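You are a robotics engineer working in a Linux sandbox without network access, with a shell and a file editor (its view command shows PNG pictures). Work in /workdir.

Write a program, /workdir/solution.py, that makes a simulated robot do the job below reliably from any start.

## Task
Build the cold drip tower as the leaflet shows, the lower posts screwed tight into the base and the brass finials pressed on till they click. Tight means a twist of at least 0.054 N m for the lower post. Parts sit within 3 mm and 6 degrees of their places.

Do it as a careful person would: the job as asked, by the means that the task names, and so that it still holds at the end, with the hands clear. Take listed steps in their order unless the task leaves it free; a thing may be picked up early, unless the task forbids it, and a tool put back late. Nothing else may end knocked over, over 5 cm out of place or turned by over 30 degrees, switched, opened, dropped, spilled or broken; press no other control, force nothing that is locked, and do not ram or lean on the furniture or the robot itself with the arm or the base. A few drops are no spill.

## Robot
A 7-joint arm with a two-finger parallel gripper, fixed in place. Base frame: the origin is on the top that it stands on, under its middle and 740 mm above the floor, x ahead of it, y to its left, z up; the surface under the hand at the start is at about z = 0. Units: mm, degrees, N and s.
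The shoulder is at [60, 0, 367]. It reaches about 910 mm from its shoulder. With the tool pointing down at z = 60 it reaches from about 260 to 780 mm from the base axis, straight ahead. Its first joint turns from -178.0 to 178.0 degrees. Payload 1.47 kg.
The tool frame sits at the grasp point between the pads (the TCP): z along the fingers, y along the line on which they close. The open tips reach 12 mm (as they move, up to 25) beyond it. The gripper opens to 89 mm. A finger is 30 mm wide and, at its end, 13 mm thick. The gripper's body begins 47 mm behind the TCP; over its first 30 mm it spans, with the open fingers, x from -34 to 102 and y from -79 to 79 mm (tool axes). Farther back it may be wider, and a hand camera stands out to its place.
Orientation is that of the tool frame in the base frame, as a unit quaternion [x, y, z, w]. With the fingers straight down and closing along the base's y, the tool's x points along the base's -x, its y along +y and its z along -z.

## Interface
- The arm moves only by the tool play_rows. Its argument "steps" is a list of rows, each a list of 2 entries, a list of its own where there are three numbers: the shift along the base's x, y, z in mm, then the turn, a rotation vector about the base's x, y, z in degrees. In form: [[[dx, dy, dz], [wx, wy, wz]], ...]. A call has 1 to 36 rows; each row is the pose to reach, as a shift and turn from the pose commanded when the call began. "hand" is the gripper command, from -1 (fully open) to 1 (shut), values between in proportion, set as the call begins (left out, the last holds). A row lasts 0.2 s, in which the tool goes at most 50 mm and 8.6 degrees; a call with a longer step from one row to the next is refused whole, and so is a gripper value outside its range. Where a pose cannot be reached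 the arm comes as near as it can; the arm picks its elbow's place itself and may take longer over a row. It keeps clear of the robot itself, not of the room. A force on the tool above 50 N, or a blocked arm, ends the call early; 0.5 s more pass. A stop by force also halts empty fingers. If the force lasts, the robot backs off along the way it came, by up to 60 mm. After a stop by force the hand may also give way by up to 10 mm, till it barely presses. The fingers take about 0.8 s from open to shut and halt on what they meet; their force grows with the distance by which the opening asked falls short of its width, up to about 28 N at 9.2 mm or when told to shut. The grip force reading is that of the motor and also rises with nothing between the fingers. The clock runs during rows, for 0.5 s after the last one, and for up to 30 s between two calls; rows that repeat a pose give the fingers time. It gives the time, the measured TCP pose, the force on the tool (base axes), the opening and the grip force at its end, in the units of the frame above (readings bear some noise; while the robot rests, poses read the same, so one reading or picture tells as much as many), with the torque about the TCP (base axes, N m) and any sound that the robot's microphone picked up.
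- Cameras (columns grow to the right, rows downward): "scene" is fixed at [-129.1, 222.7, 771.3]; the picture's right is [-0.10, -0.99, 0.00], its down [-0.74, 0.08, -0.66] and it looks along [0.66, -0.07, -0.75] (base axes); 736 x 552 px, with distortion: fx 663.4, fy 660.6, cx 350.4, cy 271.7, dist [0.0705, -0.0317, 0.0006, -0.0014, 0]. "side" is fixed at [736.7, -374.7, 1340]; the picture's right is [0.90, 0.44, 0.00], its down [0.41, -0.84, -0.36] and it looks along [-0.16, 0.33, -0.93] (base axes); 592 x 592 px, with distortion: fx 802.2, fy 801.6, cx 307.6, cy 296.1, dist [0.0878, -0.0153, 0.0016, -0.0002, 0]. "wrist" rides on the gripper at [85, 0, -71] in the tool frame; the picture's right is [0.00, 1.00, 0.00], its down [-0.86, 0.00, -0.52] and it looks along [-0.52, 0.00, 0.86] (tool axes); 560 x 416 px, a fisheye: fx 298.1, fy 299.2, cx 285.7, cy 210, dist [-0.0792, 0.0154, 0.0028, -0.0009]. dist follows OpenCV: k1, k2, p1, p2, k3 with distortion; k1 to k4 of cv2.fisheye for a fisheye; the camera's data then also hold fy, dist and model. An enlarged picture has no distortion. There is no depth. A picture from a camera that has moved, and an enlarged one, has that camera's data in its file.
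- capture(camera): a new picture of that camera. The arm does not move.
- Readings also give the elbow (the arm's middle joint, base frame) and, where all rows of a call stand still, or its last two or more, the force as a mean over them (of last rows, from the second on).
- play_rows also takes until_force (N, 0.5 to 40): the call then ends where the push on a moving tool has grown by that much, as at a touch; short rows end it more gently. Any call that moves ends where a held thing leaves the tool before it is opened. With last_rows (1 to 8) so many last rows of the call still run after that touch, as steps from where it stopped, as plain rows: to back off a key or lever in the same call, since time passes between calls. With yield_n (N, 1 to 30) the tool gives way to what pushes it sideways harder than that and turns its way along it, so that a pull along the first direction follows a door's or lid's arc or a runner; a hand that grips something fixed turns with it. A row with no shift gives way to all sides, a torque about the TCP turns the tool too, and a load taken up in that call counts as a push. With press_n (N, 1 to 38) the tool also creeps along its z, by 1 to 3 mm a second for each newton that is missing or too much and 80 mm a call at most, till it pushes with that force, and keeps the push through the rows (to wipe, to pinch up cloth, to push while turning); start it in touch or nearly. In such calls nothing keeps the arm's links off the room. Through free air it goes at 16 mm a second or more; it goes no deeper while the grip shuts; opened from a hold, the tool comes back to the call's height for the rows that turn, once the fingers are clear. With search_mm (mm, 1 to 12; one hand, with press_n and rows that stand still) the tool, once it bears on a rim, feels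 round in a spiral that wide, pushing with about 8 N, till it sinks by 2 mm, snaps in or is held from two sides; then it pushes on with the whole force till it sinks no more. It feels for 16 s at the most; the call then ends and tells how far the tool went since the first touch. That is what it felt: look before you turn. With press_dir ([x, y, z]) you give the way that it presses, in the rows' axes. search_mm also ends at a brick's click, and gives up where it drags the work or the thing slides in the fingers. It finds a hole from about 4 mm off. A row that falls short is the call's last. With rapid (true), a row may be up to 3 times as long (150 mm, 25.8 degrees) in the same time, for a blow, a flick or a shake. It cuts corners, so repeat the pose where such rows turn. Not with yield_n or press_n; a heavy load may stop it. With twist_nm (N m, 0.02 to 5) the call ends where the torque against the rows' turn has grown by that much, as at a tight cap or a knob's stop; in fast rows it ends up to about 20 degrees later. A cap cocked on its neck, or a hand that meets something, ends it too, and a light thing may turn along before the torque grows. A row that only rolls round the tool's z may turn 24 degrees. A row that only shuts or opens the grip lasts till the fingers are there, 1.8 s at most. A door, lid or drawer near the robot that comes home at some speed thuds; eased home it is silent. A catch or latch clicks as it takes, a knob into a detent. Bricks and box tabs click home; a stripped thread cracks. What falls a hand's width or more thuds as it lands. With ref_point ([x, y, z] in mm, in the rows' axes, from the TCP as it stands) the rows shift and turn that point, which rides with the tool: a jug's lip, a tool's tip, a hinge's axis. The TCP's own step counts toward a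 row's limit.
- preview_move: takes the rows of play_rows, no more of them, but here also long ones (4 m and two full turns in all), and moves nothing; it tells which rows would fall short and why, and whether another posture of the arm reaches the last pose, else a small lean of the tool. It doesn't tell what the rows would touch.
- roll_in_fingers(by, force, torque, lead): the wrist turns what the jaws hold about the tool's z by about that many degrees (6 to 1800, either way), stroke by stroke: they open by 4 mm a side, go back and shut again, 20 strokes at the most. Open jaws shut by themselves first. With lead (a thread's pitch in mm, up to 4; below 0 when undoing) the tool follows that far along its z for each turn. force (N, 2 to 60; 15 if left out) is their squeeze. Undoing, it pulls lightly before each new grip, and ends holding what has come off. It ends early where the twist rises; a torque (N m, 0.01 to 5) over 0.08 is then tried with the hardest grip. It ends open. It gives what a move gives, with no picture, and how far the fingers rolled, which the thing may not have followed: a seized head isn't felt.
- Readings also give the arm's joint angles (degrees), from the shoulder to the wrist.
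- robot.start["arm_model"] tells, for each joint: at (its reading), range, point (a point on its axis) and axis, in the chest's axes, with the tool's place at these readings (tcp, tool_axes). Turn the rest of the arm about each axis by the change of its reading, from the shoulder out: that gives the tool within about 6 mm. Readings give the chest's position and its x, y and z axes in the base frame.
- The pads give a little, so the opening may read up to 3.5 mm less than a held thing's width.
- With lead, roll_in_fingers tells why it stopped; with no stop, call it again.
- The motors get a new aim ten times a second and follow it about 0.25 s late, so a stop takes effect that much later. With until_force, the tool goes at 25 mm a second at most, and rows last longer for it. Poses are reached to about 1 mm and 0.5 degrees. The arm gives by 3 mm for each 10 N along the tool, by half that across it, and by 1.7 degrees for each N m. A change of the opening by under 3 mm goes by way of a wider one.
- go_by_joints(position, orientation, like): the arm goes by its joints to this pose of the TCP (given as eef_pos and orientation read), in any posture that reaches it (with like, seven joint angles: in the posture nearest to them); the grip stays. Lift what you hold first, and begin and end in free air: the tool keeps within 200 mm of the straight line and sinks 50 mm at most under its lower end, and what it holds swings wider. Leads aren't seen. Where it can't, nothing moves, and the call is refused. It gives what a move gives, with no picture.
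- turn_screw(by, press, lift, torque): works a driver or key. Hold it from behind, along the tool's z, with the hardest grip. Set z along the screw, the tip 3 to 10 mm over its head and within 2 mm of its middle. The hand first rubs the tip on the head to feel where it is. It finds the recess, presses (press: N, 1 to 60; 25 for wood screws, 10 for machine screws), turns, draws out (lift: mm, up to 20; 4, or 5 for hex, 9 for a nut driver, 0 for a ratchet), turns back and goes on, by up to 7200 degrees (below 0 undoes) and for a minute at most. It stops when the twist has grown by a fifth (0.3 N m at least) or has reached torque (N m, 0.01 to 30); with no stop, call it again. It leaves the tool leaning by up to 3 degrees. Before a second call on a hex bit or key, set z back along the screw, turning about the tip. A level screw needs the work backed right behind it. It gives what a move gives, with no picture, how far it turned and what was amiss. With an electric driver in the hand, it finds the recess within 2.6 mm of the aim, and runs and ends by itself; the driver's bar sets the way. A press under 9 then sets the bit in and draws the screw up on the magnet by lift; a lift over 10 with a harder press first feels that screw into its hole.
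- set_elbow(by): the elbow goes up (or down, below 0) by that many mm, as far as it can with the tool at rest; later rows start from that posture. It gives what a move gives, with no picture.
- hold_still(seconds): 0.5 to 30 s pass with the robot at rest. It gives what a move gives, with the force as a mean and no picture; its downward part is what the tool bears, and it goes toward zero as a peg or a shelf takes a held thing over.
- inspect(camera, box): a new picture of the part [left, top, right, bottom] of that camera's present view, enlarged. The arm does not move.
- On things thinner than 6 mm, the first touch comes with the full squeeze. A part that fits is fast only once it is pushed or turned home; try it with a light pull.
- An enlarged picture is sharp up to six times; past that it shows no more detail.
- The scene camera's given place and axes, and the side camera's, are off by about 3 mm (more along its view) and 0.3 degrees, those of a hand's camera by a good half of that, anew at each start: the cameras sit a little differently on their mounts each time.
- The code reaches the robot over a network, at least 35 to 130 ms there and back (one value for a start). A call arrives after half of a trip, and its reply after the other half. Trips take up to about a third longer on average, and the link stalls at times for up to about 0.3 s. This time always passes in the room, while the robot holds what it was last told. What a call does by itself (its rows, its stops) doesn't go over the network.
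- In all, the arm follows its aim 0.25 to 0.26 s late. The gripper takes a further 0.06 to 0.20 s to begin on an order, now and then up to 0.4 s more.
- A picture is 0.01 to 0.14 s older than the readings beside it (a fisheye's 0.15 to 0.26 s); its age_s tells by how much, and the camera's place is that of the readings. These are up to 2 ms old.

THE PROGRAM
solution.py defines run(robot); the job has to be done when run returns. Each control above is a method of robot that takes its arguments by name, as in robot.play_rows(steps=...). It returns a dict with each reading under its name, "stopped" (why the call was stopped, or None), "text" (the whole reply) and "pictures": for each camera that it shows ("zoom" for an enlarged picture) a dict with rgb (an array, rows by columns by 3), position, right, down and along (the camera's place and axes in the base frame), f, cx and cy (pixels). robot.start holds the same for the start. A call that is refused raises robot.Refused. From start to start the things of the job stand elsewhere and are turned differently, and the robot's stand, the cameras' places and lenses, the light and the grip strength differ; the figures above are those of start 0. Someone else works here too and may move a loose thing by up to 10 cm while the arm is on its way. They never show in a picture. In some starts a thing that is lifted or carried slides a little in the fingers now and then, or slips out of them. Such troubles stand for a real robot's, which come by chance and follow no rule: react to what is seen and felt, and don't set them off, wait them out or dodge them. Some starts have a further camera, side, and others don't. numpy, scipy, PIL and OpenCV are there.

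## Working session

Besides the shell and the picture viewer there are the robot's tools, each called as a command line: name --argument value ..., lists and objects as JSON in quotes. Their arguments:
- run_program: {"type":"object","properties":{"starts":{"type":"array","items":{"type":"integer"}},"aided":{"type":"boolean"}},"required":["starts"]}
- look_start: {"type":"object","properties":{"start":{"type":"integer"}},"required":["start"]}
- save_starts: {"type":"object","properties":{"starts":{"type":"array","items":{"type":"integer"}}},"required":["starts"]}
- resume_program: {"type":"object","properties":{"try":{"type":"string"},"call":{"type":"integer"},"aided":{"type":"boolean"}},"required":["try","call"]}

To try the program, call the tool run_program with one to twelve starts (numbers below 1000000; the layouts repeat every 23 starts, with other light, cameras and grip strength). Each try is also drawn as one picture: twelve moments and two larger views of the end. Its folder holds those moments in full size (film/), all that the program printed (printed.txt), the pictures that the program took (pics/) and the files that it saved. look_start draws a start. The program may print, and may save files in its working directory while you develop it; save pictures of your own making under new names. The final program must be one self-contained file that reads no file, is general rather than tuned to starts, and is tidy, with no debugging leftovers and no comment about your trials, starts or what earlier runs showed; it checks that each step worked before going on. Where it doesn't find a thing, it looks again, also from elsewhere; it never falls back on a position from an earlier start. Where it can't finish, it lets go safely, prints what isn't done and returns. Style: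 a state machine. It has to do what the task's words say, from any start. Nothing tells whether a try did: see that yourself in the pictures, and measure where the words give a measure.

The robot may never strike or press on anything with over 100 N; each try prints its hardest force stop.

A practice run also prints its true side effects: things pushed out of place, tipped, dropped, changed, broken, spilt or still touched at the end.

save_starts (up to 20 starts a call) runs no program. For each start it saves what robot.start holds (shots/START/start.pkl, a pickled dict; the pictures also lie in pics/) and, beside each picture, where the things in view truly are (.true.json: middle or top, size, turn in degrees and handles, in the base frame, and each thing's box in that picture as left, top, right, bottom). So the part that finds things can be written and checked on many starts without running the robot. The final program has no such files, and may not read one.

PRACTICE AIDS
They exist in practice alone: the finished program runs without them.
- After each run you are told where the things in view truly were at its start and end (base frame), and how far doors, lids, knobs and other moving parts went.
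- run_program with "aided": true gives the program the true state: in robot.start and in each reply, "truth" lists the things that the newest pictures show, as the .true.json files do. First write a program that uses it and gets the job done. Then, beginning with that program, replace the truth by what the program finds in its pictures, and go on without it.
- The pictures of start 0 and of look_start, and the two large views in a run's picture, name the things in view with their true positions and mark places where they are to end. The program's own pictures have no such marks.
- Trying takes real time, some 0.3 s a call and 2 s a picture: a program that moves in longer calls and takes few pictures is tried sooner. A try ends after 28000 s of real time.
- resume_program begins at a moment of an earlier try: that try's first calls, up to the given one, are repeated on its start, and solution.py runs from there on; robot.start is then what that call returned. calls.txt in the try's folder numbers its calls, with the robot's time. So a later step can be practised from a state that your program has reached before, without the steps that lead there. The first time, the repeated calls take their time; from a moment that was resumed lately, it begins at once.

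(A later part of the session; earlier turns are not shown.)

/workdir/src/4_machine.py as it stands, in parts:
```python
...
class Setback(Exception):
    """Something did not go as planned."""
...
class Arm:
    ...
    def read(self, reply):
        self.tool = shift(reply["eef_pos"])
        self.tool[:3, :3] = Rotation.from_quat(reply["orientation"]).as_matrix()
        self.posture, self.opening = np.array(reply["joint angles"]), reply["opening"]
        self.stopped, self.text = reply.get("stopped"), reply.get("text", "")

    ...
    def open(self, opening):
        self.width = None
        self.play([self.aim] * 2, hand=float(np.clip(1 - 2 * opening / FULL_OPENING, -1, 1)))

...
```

```bash
cd /workdir; cat src/4_machine.py
```

```text
# ------------------------------------------------------------------------------------------------
# The job
# ------------------------------------------------------------------------------------------------

# Where the hand's camera goes and what it looks at, from the foot of the base.
BASE_VIEWS = [((-120, 0, 290), (0, 0, 20)), ((60, -130, 260), (0, 0, 20)), ((40, 140, 280), (0, 0, 20))]
SURVEY_VIEWS = [((-140, -30, 390), (-240, 30, 0)), ((-200, 230, 390), (-250, 180, 0)),
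                ((0, 230, 390), (0, 180, 0)), ((180, 210, 390), (250, 180, 0)),
                ((200, -30, 390), (260, 20, 0)), ((30, -50, 390), (0, 40, 0))]
TOWER_SPACE = np.array([[-90, -90, 100], [90, 90, 330]])
SEAT_SEARCH = [0 * Z, 0 * Z, *1.3 * circle(6)[[0, 2, 4, 1, 3, 5]], *2.6 * circle(8)]
SETBACKS_PER_STEP = 10
THREAD_LEAD = 1.25


class Setback(Exception):
    """Something did not go as planned."""


def eased(pose_at, step, swing):
    """Runs of poses from pose_at(0) to pose_at(1) that start and end gently, within a row's limits."""
    shares = np.linspace(0, 1, 41)
    poses = [pose_at(share) for share in shares]
    moves = norm(np.reshape([twist(a, b) for a, b in zip(poses, poses[1:])], (-1, 2, 3)), axis=2)
    effort = np.r_[0, np.cumsum(np.max(moves / [step, swing], 1) + 1e-6)]
    runs = int(effort[-1] / 23) + 1
    time = np.linspace(0, 1, int(1.5 * effort[-1] / runs) + 3)[1:]
    return [[pose_at(share) for share in
             np.interp((run + time ** 2 * (3 - 2 * time)) * effort[-1] / runs, effort, shares)]
            for run in range(runs)]


class Arm:
    """The robot's controls in terms of poses."""

    def __init__(self, robot):
        self.robot, self.lens, self.width = robot, Lens(), None
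        self.read(robot.start)
        self.aim = self.tool
        self.fisheye = robot.start["pictures"]["wrist"]
        self.camera = inv(self.tool) @ View(self.fisheye, self.lens).given

    def read(self, reply):
        self.tool = shift(reply["eef_pos"])
        self.tool[:3, :3] = Rotation.from_quat(reply["orientation"]).as_matrix()
        self.posture, self.opening = np.array(reply["joint angles"]), reply["opening"]
        self.stopped, self.text = reply.get("stopped"), reply.get("text", "")

    def call(self, control, **arguments):
        try:
            reply = getattr(self.robot, control)(**arguments)
        except self.robot.Refused as refusal:
            raise Setback(f"{control} was refused: {refusal}") from None
        self.read(reply)
        return reply

    def holds(self):
        return self.width is not None and abs(self.opening - self.width + 1) < 4

    def moved(self, goal, may_touch=False):
        """Checks how the last call ended, and tells whether that was at a touch."""
        self.aim = self.tool if self.stopped else goal
        if self.width is not None and not self.holds():
            raise Setback("the part left the fingers")
        if self.stopped and not (may_touch and "as much as was asked" in self.stopped):
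            raise Setback(self.stopped)
        return bool(self.stopped)

    def play(self, poses, **options):
        steps = [twist(self.aim, pose).reshape(2, 3).tolist() for pose in poses]
        self.call("play_rows", steps=steps, **options)
        return self.moved(poses[-1], "until_force" in options)

    def line(self, goal, step=25):
        start, change = self.aim, twist(self.aim, goal)
        for poses in eased(lambda share: twisted(start, share * change), step, 6):
            self.play(poses)

    def feel(self, goal, force, step=2.5):
        """Goes slowly to the goal, or till it meets that force. Tells whether it did."""
        change = twist(self.aim, goal)
        count = min(36, 1 + int(norm(change[:3]) / step))
        return self.play([twisted(self.aim, change * (i + 1) / count) for i in range(count)], until_force=force)

    def swing(self, posture):
        goal = link_poses(posture)[-1]
        self.call("go_by_joints", position=goal[:3, 3].tolist(), like=posture.tolist(),
                  orientation=Rotation.from_matrix(goal[:3, :3]).as_quat().tolist())
        self.moved(goal)

    def travel(self, route, obstacles):
        """Follows the route. A load goes by gentle rows, where those keep the arm clear."""
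        for start, goal in zip(route, route[1:]):
            runs, postures = [], None
            if self.width is not None:
                runs = eased(lambda share: link_poses(start + share * (goal - start))[-1], 30, 6.5)
                postures = follow(self.posture, np.concatenate(runs))
            if (postures is not None and in_range(postures).all()
                    and clearance(arm_balls(postures), obstacles).min() > ARM_GAP):
                for poses in runs:
                    self.play(poses)
            else:
                self.swing(goal)

    def open(self, opening):
        self.width = None
        self.play([self.aim] * 2, hand=float(np.clip(1 - 2 * opening / FULL_OPENING, -1, 1)))

    def shut(self, width):
        """Shuts the fingers, and tells whether they met something of that width."""
        self.play([self.aim] * 4, hand=1)
        self.width = width
        if not self.holds():
            self.width = None
        return self.holds()

    def roll(self, degrees, torque):
        """Screws the post between the fingers, and tells whether the twist rose to the torque."""
        self.width = None
        self.call("roll_in_fingers", by=degrees, torque=torque, force=15, lead=THREAD_LEAD * np.sign(degrees))
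        self.aim = self.tool
        return "rose to the torque" in self.text

    def look(self, target, radius):
        """A sharp view, from the hand's camera, of what lies within the radius of the target."""
        self.call("hold_still", seconds=0.8)
        lens, (height, width) = self.fisheye, self.fisheye["rgb"].shape[:2]
        local = transform(inv(self.tool @ self.camera), target)
        angle = np.radians(angle_between(local, Z))
        angle *= 1 + np.dot(lens["dist"], angle ** np.array([2, 4, 6, 8]))
        half = np.clip(lens["f"] * np.arctan(radius / norm(local)), 36, height / 2 - 1)
        middle = np.clip(lens["f"] * angle * unit(local[:2]) + [lens["cx"], lens["cy"]],
                         half, [width - half, height - half])
        reply = self.call("inspect", camera="wrist", box=[int(edge) for edge in (*middle - half, *middle + half)])
        return View(reply["pictures"]["zoom"], self.lens, self.tool, self.opening)

    def overview(self):
        height, width = self.robot.start["pictures"]["scene"]["rgb"].shape[:2]
        return View(self.call("inspect", camera="scene", box=[0, 0, width, height])["pictures"]["zoom"], Lens())


class Builder:
    """The state machine. Each state is a method that returns the next, or None at the end."""

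    def __init__(self, robot):
        self.arm, self.scene = Arm(robot), None
        self.index, self.setbacks, self.tight = None, Counter(), set()
        self.body = self.plan = self.hold = self.places = None
        self.aside, self.last_seen = False, None

    def run(self):
        state = self.find_board
        while state:
            try:
                state = state()
            except Setback as setback:
                print(f"Setback in {state.__name__}: {setback}")
                self.setbacks[self.index] += 1
                state = self.recover if self.setbacks[self.index] <= SETBACKS_PER_STEP else self.give_up

    # Helpers

    @property
    def step(self):
        return STEPS[self.index]

    def seat_of(self, index):
        """Where the part of that step belongs: upright, on its support as that was seen to stand."""
        step, base = STEPS[index], self.scene.base
        support = self.scene.placed.get(step.support, base)
        seat = shift(step.offset)
        if step.support is not None:
            seat[:3, 3] += self.nominal_foot(step.support)
            seat[:2, 3] = base.local(transform(support.pose, step.offset.clip(0) + step.entry * Z))[:2]
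        return base.pose @ seat

    def nominal_foot(self, index):
        return 0 * Z if index is None else STEPS[index].offset + self.nominal_foot(STEPS[index].support)

    def missing(self):
        return list((Counter(step.shape for step in STEPS)
                     - Counter(body.shape for body in self.scene.parts())).elements())

    def obstacles(self):
        return self.scene.obstacles(self.body if self.arm.holds() else None)

    def go(self, stance, opening=None):
        """Takes the arm to the stance, with what it holds, and there sets the fingers' opening."""
        balls = hand_balls(self.arm.opening)
        if self.arm.holds():
            balls = np.r_[balls, carried(self.hold, self.body.shape.skin)]
        route = stance and plan_route(self.arm.posture, stance.posture, balls, self.obstacles())
        if not route:
            raise Setback("there is no clear way")
        self.arm.travel(route, self.obstacles())
        if opening and abs(opening - self.arm.opening) > 3:
            self.arm.open(opening)

    def view_from(self, eye, target, radius):
        self.go(plan_view(eye, target, self.arm.camera, self.obstacles(), self.arm.posture), FULL_OPENING)
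        return self.arm.look(target, radius)

    def views_of(self, layout, radius):
        return [self.view_from(*transform(self.scene.base.pose, pair), radius) for pair in layout]

    def views_round(self, target, radius, height=290, spread=120, count=3):
        eyes = target + height * Z + spread * circle(count) @ self.scene.base.pose[:3, :3].T * [-1, -1, 0]
        return [self.view_from(eye, target, radius) for eye in eyes]

    def take_stock(self, views, regions):
        """Brings the list of loose parts up to date with the views."""
        scene = self.scene
        finder = Finder(views, scene, scene.inlays + list(scene.placed.values()))
        for body in list(scene.loose):
            if sum(view.shows(body) > 0.7 for view in views) >= 2 and not finder.confirms(body):
                scene.loose.remove(body)
            else:
                finder.account_for(body)
        for region in regions:
            scene.loose += finder.find(self.missing(), region)

    def withdraw(self):
        """Takes the open fingers off the part."""
        arm = self.arm
        way = retreat(arm.aim, arm.opening, self.scene.obstacles())
        for pose in way or [shift(-60 * arm.aim[:3, 2]) @ arm.aim]:
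            arm.line(pose, 12 if pose is (way or [pose])[0] else 35)

    def see_hold(self):
        """Looks how the part lies in the fingers now."""
        arm, shape = self.arm, self.body.shape
        expected = arm.tool @ self.hold
        view = arm.look(Body(shape, expected).centre, 1.1 * shape.size + 10)
        score, body = find_held(shape, expected, arm.tool, view)
        if not arm.holds() or score < HELD_SCORE:
            raise Setback("the part is not seen in the fingers")
        self.hold = inv(arm.tool) @ body.pose

    # States

    def find_board(self):
        """Finds the board in the scene camera, and failing that from other places as well."""
        arm, views = self.arm, []
        for bearing in (None, -15, -55, 25):
            if bearing is not None:
                arm.line(shift(max(0, 330 - arm.aim[2, 3]) * Z) @ arm.aim)
                lookout = turn(Z, bearing) @ shift([400, 0, 330]) @ turn(Y, 160) @ turn(Z, 180)
                arm.swing(stance_for(lookout, STAND, arm.posture).posture)
                views.append(arm.look(transform(lookout, 350 * Z - 70 * X), 270))
            views.append(arm.overview())
            score, base = find_board(views)
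            if score > 0.45:
                self.scene = Scene(base)
                return self.survey
        raise Setback("the board is not to be seen")

    def survey(self):
        """Measures the base, learns how the hand's camera sits, and finds all that is on the table."""
        scene, lens = self.scene, self.arm.lens
        close, wide = self.views_of(BASE_VIEWS, 110), self.views_of(SURVEY_VIEWS, 225)
        lens.board_colour = board_colour(wide, scene.base)
        base = measure_base(scene, close, wide)
        if base is None:
            self.scene = None
            raise Setback("the base is not where it seemed to be")
        leaflet = find_leaflet(wide, base)
        self.scene = Scene(base, leaflet, find_cloth(wide, base, leaflet))
        self.take_stock(wide + close, [WORK_SPACE])
        return self.choose

    def choose(self):
        """Picks the leaflet's next step, a part for it, and a way to bring that to its seat."""
        scene, arm = self.scene, self.arm
        self.index = next((i for i in range(len(STEPS)) if i not in scene.placed), None)
        if self.index is None:
            return self.review
        shape, self.aside = self.step.shape, False
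        bodies = [body for body in scene.loose if body.shape is shape]
        if not bodies:
            raise Setback(f"no {shape.name} has been found")
        seat = turned_places(shape, self.seat_of(self.index) @ shift(self.step.short * Z))
        choices = [(plan_transfer(body, seat, scene.obstacles(body), arm.posture), body) for body in bodies]
        choices = [choice for choice in choices if choice[0]]
        if not choices:
            return self.make_way
        self.plan, self.body = min(choices, key=lambda choice: choice[0].cost)
        self.places = seat
        return self.approach

    def make_way(self):
        """Sets the part down so that it can be gripped better, or else moves a neighbour aside."""
        scene, self.aside = self.scene, True
        self.setbacks[self.index] += 1
        part = next(body for body in scene.loose if body.shape is self.step.shape)
        options = [(part, False)] if part.shape in STEADY else []
        options += [(part, True)] if part.axis[2] < 0.8 else []
        seat = self.seat_of(self.index)[:3, 3]
        for body in sorted(scene.loose, key=lambda b: min(norm(b.centre - part.centre), norm(b.centre - seat))):
            options += [(body, body.shape not in STEADY)] if body is not part and len(options) < 5 else []
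        for self.body, lying in options if self.setbacks[self.index] <= SETBACKS_PER_STEP else ():
            self.places = spare_places(self.body, scene, lying)
            self.plan = plan_transfer(self.body, self.places, scene.obstacles(self.body), self.arm.posture)
            if self.plan:
                return self.approach
        self.last_seen = part.centre
        raise Setback(f"the {part.shape.name} cannot be gripped")

    def approach(self):
        """Goes to just short of the part, and looks whether it still is where it was seen."""
        body, plan, others = self.body, self.plan, self.scene.obstacles(self.body)
        self.last_seen = body.centre
        if self.arm.opening > plan.grip.opening:
            self.arm.open(plan.grip.opening)
        self.go(plan.hover, plan.grip.opening)
        view = self.arm.look(body.centre, 1.15 * body.shape.size + 10)
        if not still_there(body, view, others):
            self.scene.loose.remove(body)
            raise Setback(f"the {body.shape.name} is not where it was seen")
        return self.grasp

    def grasp(self):
        arm, body, plan = self.arm, self.body, self.plan
        tool = body.pose @ inv(plan.hold)
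        way = retreat(tool, plan.grip.opening, self.scene.obstacles())
        if not way:
            return self.choose
        arm.line(way[0], 35)
        if arm.feel(tool, 5, 5):
            raise Setback(f"the fingers met something on their way to the {body.shape.name}")
        if not arm.shut(plan.grip.width):
            arm.open(plan.grip.opening)
            raise Setback(f"the fingers missed the {body.shape.name}")
        landing = transform(inv(arm.tool), tool[:3, 3])
        self.hold = shift(landing * [1, 0, 1]) @ plan.hold
        return self.lift

    def lift(self):
        arm, body = self.arm, self.body
        balls = np.r_[hand_balls(arm.opening), carried(self.hold, body.shape.skin)]
        directions = [Z, body.axis * np.sign(body.axis[2]), *leaning_axes(Z, 30, 8), *leaning_axes(Z, 75, 8)]
        way, _ = way_out(arm.aim, balls, self.obstacles(), directions, 40)
        arm.line(shift(way) @ arm.aim, 10)
        return self.carry

    def carry(self):
        """Brings the part to just over its place, and there looks how it lies in the fingers."""
        arm, height = self.arm, 35 if self.aside else self.step.entry - self.step.short + 22
        for _ in range(3):
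            self.last_seen = transform(arm.tool, 0 * Z)
            put = best_put(self.body, self.hold, arm.opening, self.places, self.obstacles(), arm.posture)
            if not put:
                break
            self.places, place = self.places, put.tool @ self.hold
            self.go(stance_for(shift(height * Z) @ put.tool, self.obstacles(), put.posture, 10))
            self.see_hold()
            tool = place @ inv(self.hold)
            if np.abs(twist(put.tool, tool)).max() < 8 and tool_costs(
                    tool[None], hand_balls(arm.opening + 6), self.obstacles(), 0)[0] < np.inf:
                self.place = place
                return self.set_down if self.aside else self.seat
        raise Setback(f"the {self.body.shape.name} cannot be brought to its place as it is held")

    def seat(self):
        """Lowers the part into its seat; where it lands on the rim, tries again all round."""
        arm, step = self.arm, self.step
        beyond = 0 if step.shape is FILTER else 3.5
        for attempt, offset in enumerate(SEAT_SEARCH):
            goal = shift(offset) @ self.place @ inv(self.hold)
            arm.line(shift((step.entry - step.short + 4) * Z) @ goal, 10)
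            touched = arm.feel(shift(-beyond * Z) @ goal, 4)
            if touched and attempt == 0 and self.height_over_place() > 2:
                self.see_hold()
            if self.height_over_place() < 2 or step.shape is FINIAL and self.height_over_place() < 6:
                return {LOWER: self.screw, FINIAL: self.press}.get(step.shape, self.release)
        raise Setback(f"the {step.shape.name} does not go into its seat")

    def height_over_place(self):
        return (self.arm.tool @ self.hold)[2, 3] - self.place[2, 3]

    def press(self):
        """Presses the finial on till it clicks."""
        arm = self.arm
        for force in (8, 14, 22, None):
            if "snap" in arm.text or "click" in arm.text:
                return self.release
            if force:
                arm.feel(shift(-(5 + force / 3) * Z) @ arm.aim, force, 1.5)
        if self.height_over_place() > 1.5:
            raise Setback("the finial does not click")
        return self.release

    def screw(self):
        """Screws the lower post in till it is tight, holding it from straight above."""
        arm, scene = self.arm, self.scene
        post = Body(LOWER, self.place)
        if angle_between(self.hold[:3, 2], -Z) > 2 or norm(transform(self.hold, 90 * Z)[:2]) > 1.5:
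            self.let_go(post)
            self.go(plan_screwing(post, scene.obstacles(), arm.posture), 28)
            arm.feel(shift(-60 * Z) @ arm.aim, 5, 5)
        else:
            self.settle(post)
        if not any(arm.roll(1500, 0.08) for _ in range(2)) or not any(arm.roll(90, 0.11) for _ in range(2)):
            raise Setback("the post does not come tight")
        post.pose = self.seat_of(self.index)
        self.withdraw()
        return self.verify

    def settle(self, body):
        """Notes that the part now stands there on its own."""
        self.scene.loose.remove(self.body)
        self.scene.loose.append(body)
        self.body, self.last_seen = body, body.centre

    def let_go(self, body):
        self.arm.open(self.arm.opening + 9)
        self.settle(body)
        self.withdraw()

    def release(self):
        self.let_go(Body(self.step.shape, self.place @ shift(-self.step.short * Z)))
        return self.verify

    def verify(self):
        """Looks whether the part sits in its seat: from here, and in doubt from all round."""
        body, scene = self.body, self.scene
        views = [self.arm.look(body.centre, 1.15 * body.shape.size + 10)]
        if not is_seated(body, views, scene.obstacles(body)):
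            views += self.views_round(body.centre, body.shape.size + 25, 200, 190)
            if not is_seated(body, views, scene.obstacles(body)):
                scene.loose.remove(body)
                raise Setback(f"the {body.shape.name} does not sit in its seat")
        scene.loose.remove(body)
        scene.placed[self.index] = body
        return self.choose

    def set_down(self):
        """Sets the part down on the board and lets go of it."""
        arm = self.arm
        goal = self.place @ inv(self.hold)
        arm.line(shift(8 * Z) @ goal, 10)
        arm.feel(shift(-6 * Z) @ goal, 2)
        self.let_go(Body(self.body.shape, arm.tool @ self.hold))
        return self.search

    def search(self):
        """Looks round where a part was last seen, and over the whole table if any is still missing."""
        scene = self.scene
        if self.last_seen is not None:
            spot = scene.base.local(self.last_seen) * [1, 1, 0]
            region = np.clip(spot + [[-140, -140, -99], [140, 140, 199]], *WORK_SPACE)
            self.take_stock(self.views_round(transform(scene.base.pose, spot + 20 * Z), 150), [region])
        if self.missing():
            self.take_stock(self.views_of(SURVEY_VIEWS, 225), [WORK_SPACE])
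        if self.missing() and scene.placed:
            tower = transform(scene.base.pose, 120 * Z)
            self.take_stock(self.views_round(tower, 170, 230, 230, 4), [WORK_SPACE, TOWER_SPACE])
        self.last_seen = None
        return self.choose

    def recover(self):
        """After a setback: frees the hand without harm, then looks at the table afresh."""
        arm, scene = self.arm, self.scene
        if scene is None or scene.unseen:
            return self.find_board
        if arm.holds():
            self.aside, self.last_seen = True, None
            for lying in (self.body.shape not in STEADY, True):
                self.places = spare_places(self.body, scene, lying)
                if best_put(self.body, self.hold, arm.opening, self.places, self.obstacles(), arm.posture):
                    return self.lift
            self.lower_anywhere()
        elif arm.width is not None:
            arm.width, self.last_seen = None, transform(arm.tool, 0 * Z)
            scene.loose.remove(self.body)
        if clearance(carried(arm.aim, hand_balls(arm.opening)), scene.obstacles()) < 10:
            self.withdraw()
        return self.search

    def lower_anywhere(self):
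        """Lowers what the hand holds till it bears on something, and lets go."""
        while self.arm.aim[2, 3] > 0 and not self.arm.feel(shift(-100 * Z) @ self.arm.aim, 3):
            pass
        self.let_go(Body(self.body.shape, self.arm.tool @ self.hold))

    def review(self):
        return self.finish

    def finish(self):
        print("The tower is built.")

    def give_up(self):
        """Lets go safely and tells what is left."""
        try:
            if self.arm.holds():
                self.lower_anywhere()
        except Setback as setback:
            print(f"The hand could not be cleared: {setback}")
        placed = self.scene.placed if self.scene else {}
        print("Not done:", ", ".join(step.shape.name for i, step in enumerate(STEPS) if i not in placed))


def run(robot):
    Builder(robot).run()
```

```bash
cd /workdir; cat dev/build.sh dev/harness.py dev/h_survey.py dev/data.py tmp/v5.py; ls shots; ls shots/0 shots/0/pics
```

```text
cd /workdir; cat src/[1-4]_*.py > dev/sol.py; cat dev/sol.py dev/harness.py $1 > solution.py


# ---- development harness ----
import pickle as _pk, time as _tm, traceback as _tb, os as _os
cv2.setNumThreads(1)
_LOG = None
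def log(*a):
    print(*a, file=_LOG, flush=True)
class _Proxy:
    def __init__(s, robot):
        s.r, s.start, s.Refused, s.n, s.tag, s.t, s.truth = robot, robot.start, robot.Refused, 0, '', 0, None
    def __getattr__(s, name):
        def f(**k):
            t = _tm.time(); r = getattr(s.r, name)(**k); s.n += 1; s.t = r['time_s']
            extra = [l for l in r['text'].split('\n') if l.strip() and not l.startswith(('time_s', 'eef_pos', 'orient', 'ft_force', 'torque', 'opening', 'gripper_f', 'joint', 'elbow', 'chest', 'stops so', 'mean force'))]
            kk = {a: (len(b) if a == 'steps' else b) for a, b in k.items() if a not in ('position', 'orientation', 'like', 'camera')}
            if name != 'hold_still':
                log('  ', s.n, '%.0f' % r['time_s'], name, kk, r['eef_pos'], 'o', r['opening'], 'F', r['ft_force'], 'q', np.round(r['joint angles']).astype(int).tolist(), ' ; '.join(extra)[:200] if name != 'inspect' else '')
            if name == 'inspect':
                p = dict(r['pictures']['zoom']); p['rgb'] = cv2.imencode('.png', p['rgb'])[1]
                _pk.dump(dict(pic=p, state={a: r[a] for a in ('eef_pos', 'orientation', 'opening', 'joint angles')}, truth=r.get('truth')), open('%03d_%s.pkl' % (s.n, s.tag), 'wb'))
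            return r
        return f
def _spy(name):
    fn = globals()[name]
    def f(*a, **k):
        t = _tm.process_time(); first = a[0]; before = first.pose if isinstance(first, Body) else a[1]
        r = fn(*a, **k)
        if name == 'find_held':
            b = r.body; log('   @', name, b.shape.name, '%.2f' % r.score, twist(inv(a[2]) @ before, inv(a[2]) @ b.pose).round(1), '%.1fs' % (_tm.process_time() - t))
            _pk.dump((b.shape.name, before, b.pose, _P.n), open('%03d_held.dat' % _P.n, 'wb'))
        else:
            V = a[1] if isinstance(a[1], list) else [a[1]]
            log('   @', name, first.shape.name, r, '%.2f' % edge_score(first, V, a[2]), twist(before, first.pose).round(1), first.centre.round(1))
            _pk.dump((first.shape.name, before, first.pose, _P.n, [(b.shape.name, b.pose) for b in a[2] if isinstance(b.shape, Shape) and b.shape.name != 'holder']), open('%03d_%s.dat' % (_P.n, name), 'wb'))
        return r
    globals()[name] = f
def _dump(b):
    sc = b.scene
    return dict(base=sc.base.pose, leaflet=sc.leaflet.pose, cloth=[(c.shape.rounding, c.pose) for c in sc.cloth], loose=[(x.shape.name, x.pose) for x in sc.loose],
                placed={i: x.pose for i, x in sc.placed.items()}, mount=b.arm.lens.mount, colour=b.arm.lens.board_colour, posture=b.arm.posture, camera=b.arm.camera, index=b.index)
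class Stop(Exception): pass
def run(robot):
    global _LOG, _P
    _LOG = open('log.txt', 'w'); np.set_printoptions(precision=2, suppress=True, linewidth=200); t0 = _tm.time()
    _P = _Proxy(robot)
    for n in ('still_there', 'find_held', 'is_seated'): _spy(n)
    def wrap(name):
        fn = getattr(Builder, name)
        def f(self):
            _P.tag = name; c = _tm.process_time()
            log(name, self.index, self.index is not None and self.step.shape.name, 'real %.0f' % (_tm.time() - t0))
            if name in ('choose', 'review'): _pk.dump(_dump(self), open('%03d_scene.dat' % _P.n, 'wb'))
            if name == STOP_AT: raise Stop
            try: r = fn(self)
            except Setback as e:
                log('SETBACK', name, e); raise
            if name in ('survey', 'search'): log('   @ found', [(x.shape.name, x.centre.round().tolist(), round(angle_between(x.axis, Z))) for x in self.scene.loose], 'missing', [x.name for x in self.missing()], 'mount', twist(np.eye(4), self.arm.lens.mount), 'base', twist(np.eye(4), self.scene.base.pose))
            if name in ('choose', 'make_way') and r.__name__ == 'approach': p = self.plan; log('   @ plan', self.body.shape.name, self.body.centre.round(), 'lean', p.grip.lean, 'hold', p.hold[:3, 3].round(), 'cost %.1f' % p.cost, 'cpu %.1f' % (_tm.process_time() - c))
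            return r
        f.__name__ = name; setattr(Builder, name, f)
    src = open(__file__).read() if '__file__' in globals() and _os.path.exists(__file__) else ''
    for n in STATES: wrap(n)
    try: HOOK(_P)
    except Stop: pass
    except Exception: log(_tb.format_exc()); print(_tb.format_exc()[-600:])
    print('sim %.0f real %.0f cpu %.0f' % (_P.t, _tm.time() - t0, _tm.process_time()))
STATES = 'find_board survey choose make_way approach grasp lift carry seat press screw release verify set_down search recover review finish give_up'.split()
STOP_AT = None
def HOOK(robot): Builder(robot).run()
def HOOK(robot):
    def stock(self,*a): raise Stop
    Builder.take_stock=stock
    b=Builder(robot)
    try: b.run()
    finally: _pk.dump(_dump(b),open('scene.dat','wb')); print(twist(np.eye(4),b.arm.lens.mount),twist(np.eye(4),b.scene.base.pose))
import sys,glob,pickle,time; sys.path.insert(0,'/workdir/dev')
from sol import *
from geo import load,tile,start
np.set_printoptions(precision=2,suppress=True,linewidth=170)
NAMES={'upper post':UPPER,'lower post':LOWER,'wide holed shelf':WIDE,'narrow holed shelf':NARROW,'small glass carafe':CARAFE,'grounds glass':GROUNDS,'ceramic filter':FILTER,'drip spreader':SPREADER,'brass drip valve':VALVE,'water glass':WATER,'walnut tower lid':LID,'brass finial':FINIAL,'drip tower base':BASE}
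def toolof(st):
    T=shift(st['eef_pos']); T[:3,:3]=Rotation.from_quat(st['orientation']).as_matrix(); return T
def viewof(d,lens): return View(d['pic'],lens,toolof(d['state']),d['state']['opening'])
OLD={int(r.split('start')[1]):r for r in glob.glob('/workdir/runs/009*')+glob.glob('/workdir/runs/010*')}
def old(s):
    D=[load(f'{OLD[s]}/sv{i}.pkl') for i in range(6)]; T={}
    for d in D:
        for t in d['truth']: T[(t['name'],round(t['centre'][0]/9),round(t['centre'][1]/9))]=t
    T=list(T.values()); a=[t for t in T if t['name']=='wide holed shelf'][0]['yaw']
    lens=Lens(); V=[viewof(d,lens) for d in D]; B=turn(Z,a)@shift([540,21,12])
    P=transform(B,lattice(np.arange(-370,380,10),np.arange(-90,215,10),[0])[:,:,0])
    lens.board_colour=np.median(np.concatenate([v.at(v.image,P)[v.at(v.free,P)>.99] for v in V]),0)
    return V,B,T
def colour(m): return np.clip(m@np.array([[0,200,255],[30,30,180],[200,200,0],[255,255,255.]]),0,255).astype(np.uint8)
def draw(v,bodies,k=1,col=(0,0,255)):
    im=cv2.resize(np.clip(v.image[...,::-1],0,255).astype(np.uint8),None,fx=k,fy=k,interpolation=cv2.INTER_CUBIC).copy()
    for b in bodies:
        if v.shows(b)==0: continue
        P,_=b.shape.contour(b.local(v.eye),4*v.pixel_size(b.centre)/k)
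        for u in (v.project(transform(b.pose,P))[0]+.5)*k-.5:
            if np.all(np.abs(u)<5000): cv2.circle(im,(int(round(u[0]*16)),int(round(u[1]*16))),10,col,-1,cv2.LINE_AA,4)
    return im
import sys; sys.path.insert(0,'dev')
from data import *
S=[int(a) for a in sys.argv[1:]] or sorted(OLD)
for s in S:
    V,B,T=old(s); base=Body(BASE,B); t=time.time(); L=find_leaflet(V,base); C=find_cloth(V,base,L); l=inv(B)@L
    sc=Scene(base); sc.furnish(L,C); t1=time.time(); F=Finder(V,sc,[]); out=F.find([x.shape for x in STEPS],WORK_SPACE)
    print(s,l[:2,3],len(C),'%.0f %.0f'%(t1-t,time.time()-t1),'found',len(out),[k.name for k in Counter(x.shape for x in STEPS)-Counter(b.shape for b in out)])
    line=''
    for b in out:
        F.known.remove(b); e=edge_score(b,b.views,F.known); F.known.append(b); c=Finder(V,sc,[x for x in out if x is not b]).colour_score(b)
        tt=[x for x in T if NAMES.get(x['name']) is b.shape]; x=min(tt,key=lambda x:norm(b.centre-x['centre'])) if tt else None
        tilt=angle_between(b.axis,Z)
        bad=x is None or norm(b.centre-x['centre'])>4.5 or abs(tilt-x['tilt'])>5
        line+=' %s%s %.0f/%.0f'%('\n   !!' if bad else '',b.shape.name[:4],100*c,100*e)+(' T%.0f'%tilt if tilt>2 else '')+(' %s true %s T%s\n'%(b.centre.round(),x and x['centre'],x and x['tilt']) if bad else '')
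    print(line,flush=True)
    pickle.dump(([(b.shape.name,b.pose) for b in out],B,L,[(c.shape.rounding,c.pose) for c in C]),open(f'tmp/w{s}.pkl','wb'))
0
1
10
11
12
13
14
15
16
17
18
19
2
20
21
22
3
4
5
6
7
8
9
shots/0:
pics
start.pkl

shots/0/pics:
000_scene.json
000_scene.png
000_scene.true.json
000_side.json
000_side.png
000_side.true.json
000_wrist.json
000_wrist.png
000_wrist.true.json
```

run_program --starts '[21,2,4,6]' --aided true

```text
start 21: the program ran to its end; ended at 0 s after 1 calls; force stops 0; side effects: none; picture: runs/022_start21/film.png
truly, at the start (base frame, mm): upper post middle [575.0, 193.0, 62.0], turned 0.0 degrees; upper post middle [625.0, 193.0, 62.0], turned 0.0 degrees; upper post middle [675.0, 193.0, 62.0], turned 0.0 degrees; wide holed shelf middle [250.0, 11.0, 30.0], turned 0.0 degrees; narrow holed shelf middle [830.0, 11.0, 30.0], turned 0.0 degrees; small glass carafe middle [361.0, -22.0, 46.0], turned 0.0 degrees; grounds glass middle [330.0, 132.0, 44.0], turned -73.0 degrees; ceramic filter middle [218.0, 235.0, 34.0], turned 120.0 degrees; drip spreader middle [310.0, 241.0, 23.0], turned 97.0 degrees; brass drip valve middle [659.0, -38.0, 35.0], turned 106.0 degrees; water glass middle [638.0, 287.0, 43.0], turned -157.0 degrees; walnut tower lid middle [865.0, 184.0, 27.0], turned -94.0 degrees; lower post middle [405.0, 193.0, 76.0], turned 0.0 degrees; brass finial middle [766.0, 108.0, 24.0], turned -70.0 degrees; lower post middle [455.0, 193.0, 76.0], turned 0.0 degrees; brass finial middle [428.0, 112.0, 24.0], turned -57.0 degrees
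truly, at the end (base frame, mm): upper post middle [575.0, 193.0, 62.0], turned 0.0 degrees; upper post middle [625.0, 193.0, 62.0], turned 0.0 degrees; upper post middle [675.0, 193.0, 62.0], turned 0.0 degrees; wide holed shelf middle [250.0, 11.0, 30.0], turned 0.0 degrees; narrow holed shelf middle [830.0, 11.0, 30.0], turned 0.0 degrees; small glass carafe middle [361.0, -22.0, 46.0], turned 0.0 degrees; grounds glass middle [330.0, 132.0, 44.0], turned -73.0 degrees; ceramic filter middle [218.0, 235.0, 34.0], turned 120.0 degrees; drip spreader middle [310.0, 241.0, 23.0], turned 97.0 degrees; brass drip valve middle [659.0, -38.0, 35.0], turned 106.0 degrees; water glass middle [638.0, 287.0, 43.0], turned -157.0 degrees; walnut tower lid middle [865.0, 184.0, 27.0], turned -94.0 degrees; lower post middle [405.0, 193.0, 76.0], turned 0.0 degrees; brass finial middle [766.0, 108.0, 24.0], turned -70.0 degrees; lower post middle [455.0, 193.0, 76.0], turned 0.0 degrees; brass finial middle [428.0, 112.0, 24.0], turned -57.0 degrees
k (most recent call last):
  File "solution.py", line 1790, in run
    try: HOOK(_P)
         ~~~~^^^^
  File "solution.py", line 1802, in HOOK
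    finally: _pk.dump(_dump(b),open('scene.dat','wb')); print(twist(np.eye(4),b.arm.lens.mount),twist(np.eye(4),b.scene.base.pose))
                      ~~~~~^^^
  File "solution.py", line 1766, in _dump
    return dict(base=sc.base.pose, leaflet=sc.leaflet.pose, cloth=[(c.shape.rounding, c.pose) for c in sc.cloth], loose=[(x.shape.name, x.pose) for x in sc.loose],
                     ^^^^^^^
AttributeError: 'NoneType' object has no attribute 'base'

sim 0 real 2 cpu 1

start 2: the program ran to its end; ended at 0 s after 1 calls; force stops 0; side effects: none; picture: runs/022_start2/film.png
truly, at the start (base frame, mm): upper post middle [575.0, 193.0, 62.0], turned 0.0 degrees; upper post middle [625.0, 193.0, 62.0], turned 0.0 degrees; upper post middle [675.0, 193.0, 62.0], turned 0.0 degrees; wide holed shelf middle [250.0, 11.0, 30.0], turned 0.0 degrees; narrow holed shelf middle [830.0, 11.0, 30.0], turned 0.0 degrees; small glass carafe middle [398.0, -64.0, 46.0], turned 30.0 degrees; grounds glass middle [397.0, 117.0, 43.0], turned -44.0 degrees; ceramic filter middle [205.0, 231.0, 34.0], turned 102.0 degrees; drip spreader middle [343.0, 224.0, 23.0], turned -59.0 degrees; brass drip valve middle [495.0, 310.0, 23.0], turned -170.0 degrees; water glass middle [679.0, -68.0, 55.0], turned 74.0 degrees; walnut tower lid middle [747.0, 183.0, 27.0], turned -26.0 degrees; lower post middle [405.0, 193.0, 76.0], turned 0.0 degrees; brass finial middle [441.0, 33.0, 24.0], turned 87.0 degrees; lower post middle [455.0, 193.0, 76.0], turned 0.0 degrees; brass finial middle [702.0, 59.0, 24.0], turned -45.0 degrees
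truly, at the end (base frame, mm): upper post middle [575.0, 193.0, 62.0], turned 0.0 degrees; upper post middle [625.0, 193.0, 62.0], turned 0.0 degrees; upper post middle [675.0, 193.0, 62.0], turned 0.0 degrees; wide holed shelf middle [250.0, 11.0, 30.0], turned 0.0 degrees; narrow holed shelf middle [830.0, 11.0, 30.0], turned 0.0 degrees; small glass carafe middle [398.0, -64.0, 46.0], turned 30.0 degrees; grounds glass middle [397.0, 117.0, 43.0], turned -44.0 degrees; ceramic filter middle [205.0, 231.0, 34.0], turned 102.0 degrees; drip spreader middle [343.0, 224.0, 23.0], turned -59.0 degrees; brass drip valve middle [495.0, 310.0, 23.0], turned -170.0 degrees; water glass middle [679.0, -68.0, 55.0], turned 74.0 degrees; walnut tower lid middle [747.0, 183.0, 27.0], turned -26.0 degrees; lower post middle [405.0, 193.0, 76.0], turned 0.0 degrees; brass finial middle [441.0, 33.0, 24.0], turned 87.0 degrees; lower post middle [455.0, 193.0, 76.0], turned 0.0 degrees; brass finial middle [702.0, 59.0, 24.0], turned -45.0 degrees
k (most recent call last):
  File "solution.py", line 1790, in run
    try: HOOK(_P)
         ~~~~^^^^
  File "solution.py", line 1802, in HOOK
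    finally: _pk.dump(_dump(b),open('scene.dat','wb')); print(twist(np.eye(4),b.arm.lens.mount),twist(np.eye(4),b.scene.base.pose))
                      ~~~~~^^^
  File "solution.py", line 1766, in _dump
    return dict(base=sc.base.pose, leaflet=sc.leaflet.pose, cloth=[(c.shape.rounding, c.pose) for c in sc.cloth], loose=[(x.shape.name, x.pose) for x in sc.loose],
                     ^^^^^^^
AttributeError: 'NoneType' object has no attribute 'base'

sim 0 real 3 cpu 1

start 4: the program ran to its end; ended at 0 s after 1 calls; force stops 0; side effects: none; picture: runs/022_start4/film.png
truly, at the start (base frame, mm): upper post middle [575.0, 193.0, 62.0], turned 0.0 degrees; upper post middle [625.0, 193.0, 62.0], turned 0.0 degrees; upper post middle [675.0, 193.0, 62.0], turned 0.0 degrees; wide holed shelf middle [250.0, 11.0, 30.0], turned 0.0 degrees; narrow holed shelf middle [830.0, 11.0, 30.0], turned 0.0 degrees; small glass carafe middle [393.0, -53.0, 46.0], turned 121.0 degrees; grounds glass middle [299.0, 301.0, 27.0], turned -5.0 degrees; ceramic filter middle [416.0, 242.0, 34.0], turned 159.0 degrees; drip spreader middle [209.0, 228.0, 23.0], turned -54.0 degrees; brass drip valve middle [624.0, 280.0, 14.0], turned -33.0 degrees; water glass middle [681.0, 129.0, 55.0], turned -22.0 degrees; walnut tower lid middle [822.0, 201.0, 27.0], turned -119.0 degrees; lower post middle [405.0, 193.0, 76.0], turned 0.0 degrees; brass finial middle [395.0, 25.0, 24.0], turned 120.0 degrees; lower post middle [455.0, 193.0, 76.0], turned 0.0 degrees; brass finial middle [479.0, -91.0, 12.0], turned 83.0 degrees
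truly, at the end (base frame, mm): upper post middle [575.0, 193.0, 62.0], turned 0.0 degrees; upper post middle [625.0, 193.0, 62.0], turned 0.0 degrees; upper post middle [675.0, 193.0, 62.0], turned 0.0 degrees; wide holed shelf middle [250.0, 11.0, 30.0], turned 0.0 degrees; narrow holed shelf middle [830.0, 11.0, 30.0], turned 0.0 degrees; small glass carafe middle [393.0, -53.0, 46.0], turned 121.0 degrees; grounds glass middle [299.0, 301.0, 27.0], turned -5.0 degrees; ceramic filter middle [416.0, 242.0, 34.0], turned 159.0 degrees; drip spreader middle [209.0, 228.0, 23.0], turned -54.0 degrees; brass drip valve middle [624.0, 280.0, 14.0], turned -33.0 degrees; water glass middle [681.0, 129.0, 55.0], turned -22.0 degrees; walnut tower lid middle [822.0, 201.0, 27.0], turned -119.0 degrees; lower post middle [405.0, 193.0, 76.0], turned 0.0 degrees; brass finial middle [395.0, 25.0, 24.0], turned 120.0 degrees; lower post middle [455.0, 193.0, 76.0], turned 0.0 degrees; brass finial middle [479.0, -91.0, 12.0], turned 83.0 degrees
k (most recent call last):
  File "solution.py", line 1790, in run
    try: HOOK(_P)
         ~~~~^^^^
  File "solution.py", line 1802, in HOOK
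    finally: _pk.dump(_dump(b),open('scene.dat','wb')); print(twist(np.eye(4),b.arm.lens.mount),twist(np.eye(4),b.scene.base.pose))
                      ~~~~~^^^
  File "solution.py", line 1766, in _dump
    return dict(base=sc.base.pose, leaflet=sc.leaflet.pose, cloth=[(c.shape.rounding, c.pose) for c in sc.cloth], loose=[(x.shape.name, x.pose) for x in sc.loose],
                     ^^^^^^^
AttributeError: 'NoneType' object has no attribute 'base'

sim 0 real 3 cpu 1

start 6: the program ran to its end; ended at 0 s after 1 calls; force stops 0; side effects: none; picture: runs/022_start6/film.png
truly, at the start (base frame, mm): upper post middle [543.0, -270.0, 62.0], turned -45.0 degrees; upper post middle [578.0, -305.0, 62.0], turned -45.0 degrees; upper post middle [614.0, -341.0, 62.0], turned -45.0 degrees; wide holed shelf middle [185.0, -169.0, 30.0], turned -45.0 degrees; narrow holed shelf middle [595.0, -579.0, 30.0], turned -45.0 degrees; small glass carafe middle [232.0, -290.0, 46.0], turned -152.0 degrees; grounds glass middle [346.0, -131.0, 44.0], turned 135.0 degrees; ceramic filter middle [452.0, -84.0, 28.0], turned 152.0 degrees; drip spreader middle [255.0, 40.0, 20.0], turned 165.0 degrees; brass drip valve middle [467.0, -527.0, 35.0], turned -13.0 degrees; water glass middle [631.0, -257.0, 43.0], turned -100.0 degrees; walnut tower lid middle [735.0, -457.0, 27.0], turned 102.0 degrees; lower post middle [423.0, -150.0, 76.0], turned -45.0 degrees; brass finial middle [388.0, -62.0, 24.0], turned 57.0 degrees; lower post middle [458.0, -185.0, 76.0], turned -45.0 degrees; brass finial middle [385.0, -518.0, 12.0], turned 119.0 degrees
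truly, at the end (base frame, mm): upper post middle [543.0, -270.0, 62.0], turned -45.0 degrees; upper post middle [578.0, -305.0, 62.0], turned -45.0 degrees; upper post middle [614.0, -341.0, 62.0], turned -45.0 degrees; wide holed shelf middle [185.0, -169.0, 30.0], turned -45.0 degrees; narrow holed shelf middle [595.0, -579.0, 30.0], turned -45.0 degrees; small glass carafe middle [232.0, -290.0, 46.0], turned -152.0 degrees; grounds glass middle [346.0, -131.0, 44.0], turned 135.0 degrees; ceramic filter middle [452.0, -84.0, 28.0], turned 152.0 degrees; drip spreader middle [255.0, 40.0, 20.0], turned 165.0 degrees; brass drip valve middle [467.0, -527.0, 35.0], turned -13.0 degrees; water glass middle [631.0, -257.0, 43.0], turned -100.0 degrees; walnut tower lid middle [735.0, -457.0, 27.0], turned 102.0 degrees; lower post middle [423.0, -150.0, 76.0], turned -45.0 degrees; brass finial middle [388.0, -62.0, 24.0], turned 57.0 degrees; lower post middle [458.0, -185.0, 76.0], turned -45.0 degrees; brass finial middle [385.0, -518.0, 12.0], turned 119.0 degrees
k (most recent call last):
  File "solution.py", line 1790, in run
    try: HOOK(_P)
         ~~~~^^^^
  File "solution.py", line 1802, in HOOK
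    finally: _pk.dump(_dump(b),open('scene.dat','wb')); print(twist(np.eye(4),b.arm.lens.mount),twist(np.eye(4),b.scene.base.pose))
                      ~~~~~^^^
  File "solution.py", line 1766, in _dump
    return dict(base=sc.base.pose, leaflet=sc.leaflet.pose, cloth=[(c.shape.rounding, c.pose) for c in sc.cloth], loose=[(x.shape.name, x.pose) for x in sc.loose],
                     ^^^^^^^
AttributeError: 'NoneType' object has no attribute 'base'

sim 0 real 3 cpu 1
```

```bash
cd /workdir; head -c 2500 runs/022_start21/log.txt
```

```text
find_board None False real 0
Traceback (most recent call last):
  File "solution.py", line 1801, in HOOK
    try: b.run()
         ~~~~~^^
  File "solution.py", line 1378, in run
    state = state()
  File "solution.py", line 1781, in f
    try: r = fn(self)
             ~~^^^^^^
  File "solution.py", line 1473, in find_board
    views.append(arm.overview())
                 ~~~~~~~~~~~~^^
  File "solution.py", line 1362, in overview
    return View(self.call("inspect", camera="scene", box=[0, 0, width, height])["pictures"]["zoom"], Lens())
                ~~~~~~~~~^^^^^^^^^^^^^^^^^^^^^^^^^^^^^^^^^^^^^^^^^^^^^^^^^^^^^^
  File "solution.py", line 1274, in call
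    reply = getattr(self.robot, control)(**arguments)
  File "solution.py", line 1740, in f
    t = _tm.time(); r = getattr(s.r, name)(**k); s.n += 1; s.t = r['time_s']
                                                                 ~^^^^^^^^^^
KeyError: 'time_s'

During handling of the above exception, another exception occurred:

Traceback (most recent call last):
  File "solution.py", line 1790, in run
    try: HOOK(_P)
         ~~~~^^^^
  File "solution.py", line 1802, in HOOK
    finally: _pk.dump(_dump(b),open('scene.dat','wb')); print(twist(np.eye(4),b.arm.lens.mount),twist(np.eye(4),b.scene.base.pose))
                      ~~~~~^^^
  File "solution.py", line 1766, in _dump
    return dict(base=sc.base.pose, leaflet=sc.leaflet.pose, cloth=[(c.shape.rounding, c.pose) for c in sc.cloth], loose=[(x.shape.name, x.pose) for x in sc.loose],
                     ^^^^^^^
AttributeError: 'NoneType' object has no attribute 'base'
```

```bash
cd /workdir; grep -n "inspect" -A6 dev/xlib.py dev/core.py dev/pre.py dev/e3.py | head -80; head -c 1500 runs/022_start21/calls.txt; ls runs/022_start21 runs/022_start21/pics
```

```text
dev/xlib.py:46:        r=s.call('inspect',camera=cam,box=[int(round(b)) for b in box]); p=r['pictures']['zoom']; s.save(name,p,r); return p
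dev/xlib.py-47-    def campose(s,target,dist,yaw,tilt):
dev/xlib.py-48-        R=toolR(yaw,tilt); return np.array(target)-dist*R@CAMA-R@CAMP,R
dev/xlib.py-49-    def zoomat(s,name,P,half,cam='wrist'):
dev/xlib.py-50-        if cam=='wrist':
dev/xlib.py-51-            R=s.R; c=dict(s.r.start['pictures']['wrist']); c['position']=s.p+R@CAMP; c['along']=R@CAMA; c['right']=R[:,1]; c['down']=np.cross(c['along'],c['right'])
dev/xlib.py-52-        else: c=s.r.start['pictures'][cam]
--
dev/pre.py:46:        r=s.call('inspect',camera=cam,box=[int(round(b)) for b in box]); p=r['pictures']['zoom']; s.save(name,p,r); return p
dev/pre.py-47-    def campose(s,target,dist,yaw,tilt):
dev/pre.py-48-        R=toolR(yaw,tilt); return np.array(target)-dist*R@CAMA-R@CAMP,R
dev/pre.py-49-    def zoomat(s,name,P,half,cam='wrist'):
dev/pre.py-50-        if cam=='wrist':
dev/pre.py-51-            R=s.R; c=dict(s.r.start['pictures']['wrist']); c['position']=s.p+R@CAMP; c['along']=R@CAMA; c['right']=R[:,1]; c['down']=np.cross(c['along'],c['right'])
dev/pre.py-52-        else: c=s.r.start['pictures'][cam]
1 0.1 s inspect
runs/022_start21:
calls.txt
film
film.png
log.txt
pics
printed.txt
solution.py

runs/022_start21/pics:
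000_scene.json
000_scene.png
000_side.json
000_side.png
000_wrist.json
000_wrist.png
001_zoom.json
001_zoom.png
```

```bash
cd /workdir; sed -n 1,46p dev/xlib.py | cut -c1-220
```

```text
import numpy as np, cv2, time, pickle
from scipy.spatial.transform import Rotation as Rot
np.set_printoptions(precision=2,suppress=True,linewidth=150)
def unit(v):
    v=np.asarray(v,float); return v/np.linalg.norm(v)
CAMP=np.array([85.,0,-71]); CAMA=unit([-0.5161,0,0.8565])
def toolR(yaw,tilt=0,roll=0):
    # tool x toward yaw, z down; tilt>0: z leans toward yaw
    return (Rot.from_euler('z',yaw,degrees=True)*Rot.from_euler('y',-tilt,degrees=True)*Rot.from_euler('x',180,degrees=True)*Rot.from_euler('z',roll,degrees=True)).as_matrix()
class X:
    def __init__(s,robot):
        s.r=robot; s.last=robot.start; s.hand=None; s.log=[]; s.dt=0
    @property
    def p(s): return np.array(s.last['eef_pos'])
    @property
    def R(s): return Rot.from_quat(s.last['orientation']).as_matrix()
    def call(s,name,**k):
        t=time.time()
        r=getattr(s.r,name)(**k)
        if 'eef_pos' in r: s.last=r
        s.dt=time.time()-t
        return r
    def show(s,tag=''):
        l=s.last
        print(tag,'t',l['time_s'],'p',l['eef_pos'],'F',l['ft_force'],'T',l['torque'],'op',l['opening'],l['gripper_force'],'q',l['joint angles'],'stop',l['stopped'],'real %.1f'%s.dt)
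    def move(s,p=None,R=None,step=40,rstep=8,pad=0,**k):
        p=s.p if p is None else np.array(p,float); R=s.R if R is None else R
        while True:
            d=p-s.p; w=Rot.from_matrix(R@s.R.T).as_rotvec(degrees=True)
            n=max(1,int(np.ceil(max(np.linalg.norm(d)/step,np.linalg.norm(w)/rstep))))
            m=min(n,36-pad)
            rows=[[list(d*i/n),list(w*i/n)] for i in range(1,m+1)]
            r=s.call('play_rows',steps=rows+[rows[-1]]*pad,**k)
            if m==n or r['stopped']: return r
    def joints(s,p,R,like=None):
        k={} if like is None else {'like':list(like)}
        return s.call('go_by_joints',position=list(map(float,p)),orientation=list(Rot.from_matrix(R).as_quat()),**k)
    def grip(s,h,n=5):
        return s.call('play_rows',steps=[[[0,0,0],[0,0,0]]]*n,hand=h)
    def save(s,name,p,r=None):
        cv2.imwrite(name+'.png',p['rgb'][...,::-1])
        pickle.dump(dict(pic=p,state={k:v for k,v in s.last.items() if k!='pictures'},truth=(r or {}).get('truth')),open(name+'.pkl','wb'))
    def cap(s,name,cam='wrist'):
        r=s.call('capture',camera=cam); p=r['pictures'][cam]; s.save(name,p,r); return p
    def zoom(s,name,box,cam='wrist'):
        r=s.call('inspect',camera=cam,box=[int(round(b)) for b in box]); p=r['pictures']['zoom']; s.save(name,p,r); return p
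```

```bash
cd /workdir; python - <<'E'
import re
p='src/4_machine.py'; s=open(p).read()
s=s.replace('''            raise Setback(f"{control} was refused: {refusal}") from None
        self.read(reply)
        return reply
''','''            raise Setback(f"{control} was refused: {refusal}") from None
        if "eef_pos" in reply:
            self.read(reply)
        return reply
''')
open(p,'w').write(s)
p='dev/harness.py'; s=open(p).read()
s=s.replace("s.n += 1; s.t = r['time_s']","s.n += 1; r0 = r\n            if 'eef_pos' in r: s.last = r\n            else: r = dict(s.last, **r)\n            s.t = r['time_s']")
s=s.replace("            return r\n        return f\ndef _spy","            return r0\n        return f\ndef _spy")
s=s.replace("robot.Refused, 0, '', 0, None","robot.Refused, 0, '', 0, None\n        s.last = robot.start")
s=s.replace("print(_tb.format_exc()[-600:])","print(_tb.format_exc()[-200:])")
open(p,'w').write(s)
E
sh dev/build.sh dev/h_survey.py; rm -rf runs/022*
```

```text
(no output)
```

run_program --starts '[6]' --aided true

```text
start 6: the program ran to its end; ended at 36 s after 29 calls; force stops 0; side effects: none; picture: runs/023_start6/film.png
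truly, at the start (base frame, mm): upper post middle [543.0, -270.0, 62.0], turned -45.0 degrees; upper post middle [578.0, -305.0, 62.0], turned -45.0 degrees; upper post middle [614.0, -341.0, 62.0], turned -45.0 degrees; wide holed shelf middle [185.0, -169.0, 30.0], turned -45.0 degrees; narrow holed shelf middle [595.0, -579.0, 30.0], turned -45.0 degrees; small glass carafe middle [232.0, -290.0, 46.0], turned -152.0 degrees; grounds glass middle [346.0, -131.0, 44.0], turned 135.0 degrees; ceramic filter middle [452.0, -84.0, 28.0], turned 152.0 degrees; drip spreader middle [255.0, 40.0, 20.0], turned 165.0 degrees; brass drip valve middle [467.0, -527.0, 35.0], turned -13.0 degrees; water glass middle [631.0, -257.0, 43.0], turned -100.0 degrees; walnut tower lid middle [735.0, -457.0, 27.0], turned 102.0 degrees; lower post middle [423.0, -150.0, 76.0], turned -45.0 degrees; brass finial middle [388.0, -62.0, 24.0], turned 57.0 degrees; lower post middle [458.0, -185.0, 76.0], turned -45.0 degrees; brass finial middle [385.0, -518.0, 12.0], turned 119.0 degrees
truly, at the end (base frame, mm): upper post middle [543.0, -270.0, 62.0], turned -45.0 degrees; upper post middle [578.0, -305.0, 62.0], turned -45.0 degrees; upper post middle [614.0, -341.0, 62.0], turned -45.0 degrees; wide holed shelf middle [185.0, -169.0, 30.0], turned -45.0 degrees; narrow holed shelf middle [595.0, -579.0, 30.0], turned -45.0 degrees; small glass carafe middle [232.0, -290.0, 46.0], turned -152.0 degrees; grounds glass middle [346.0, -131.0, 44.0], turned 135.0 degrees; ceramic filter middle [452.0, -84.0, 28.0], turned 152.0 degrees; drip spreader middle [255.0, 40.0, 20.0], turned 165.0 degrees; brass drip valve middle [467.0, -527.0, 35.0], turned -13.0 degrees; water glass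 middle [631.0, -257.0, 43.0], turned -100.0 degrees; walnut tower lid middle [735.0, -457.0, 27.0], turned 102.0 degrees; lower post middle [423.0, -150.0, 76.0], turned -45.0 degrees; brass finial middle [388.0, -62.0, 24.0], turned 57.0 degrees; lower post middle [458.0, -185.0, 76.0], turned -45.0 degrees; brass finial middle [385.0, -518.0, 12.0], turned 119.0 degrees
[-0.08  1.66 -1.47 -0.12 -0.02  0.24] [ 396.67 -367.56   11.39   -0.06    0.01  -44.95]
sim 36 real 54 cpu 8
```

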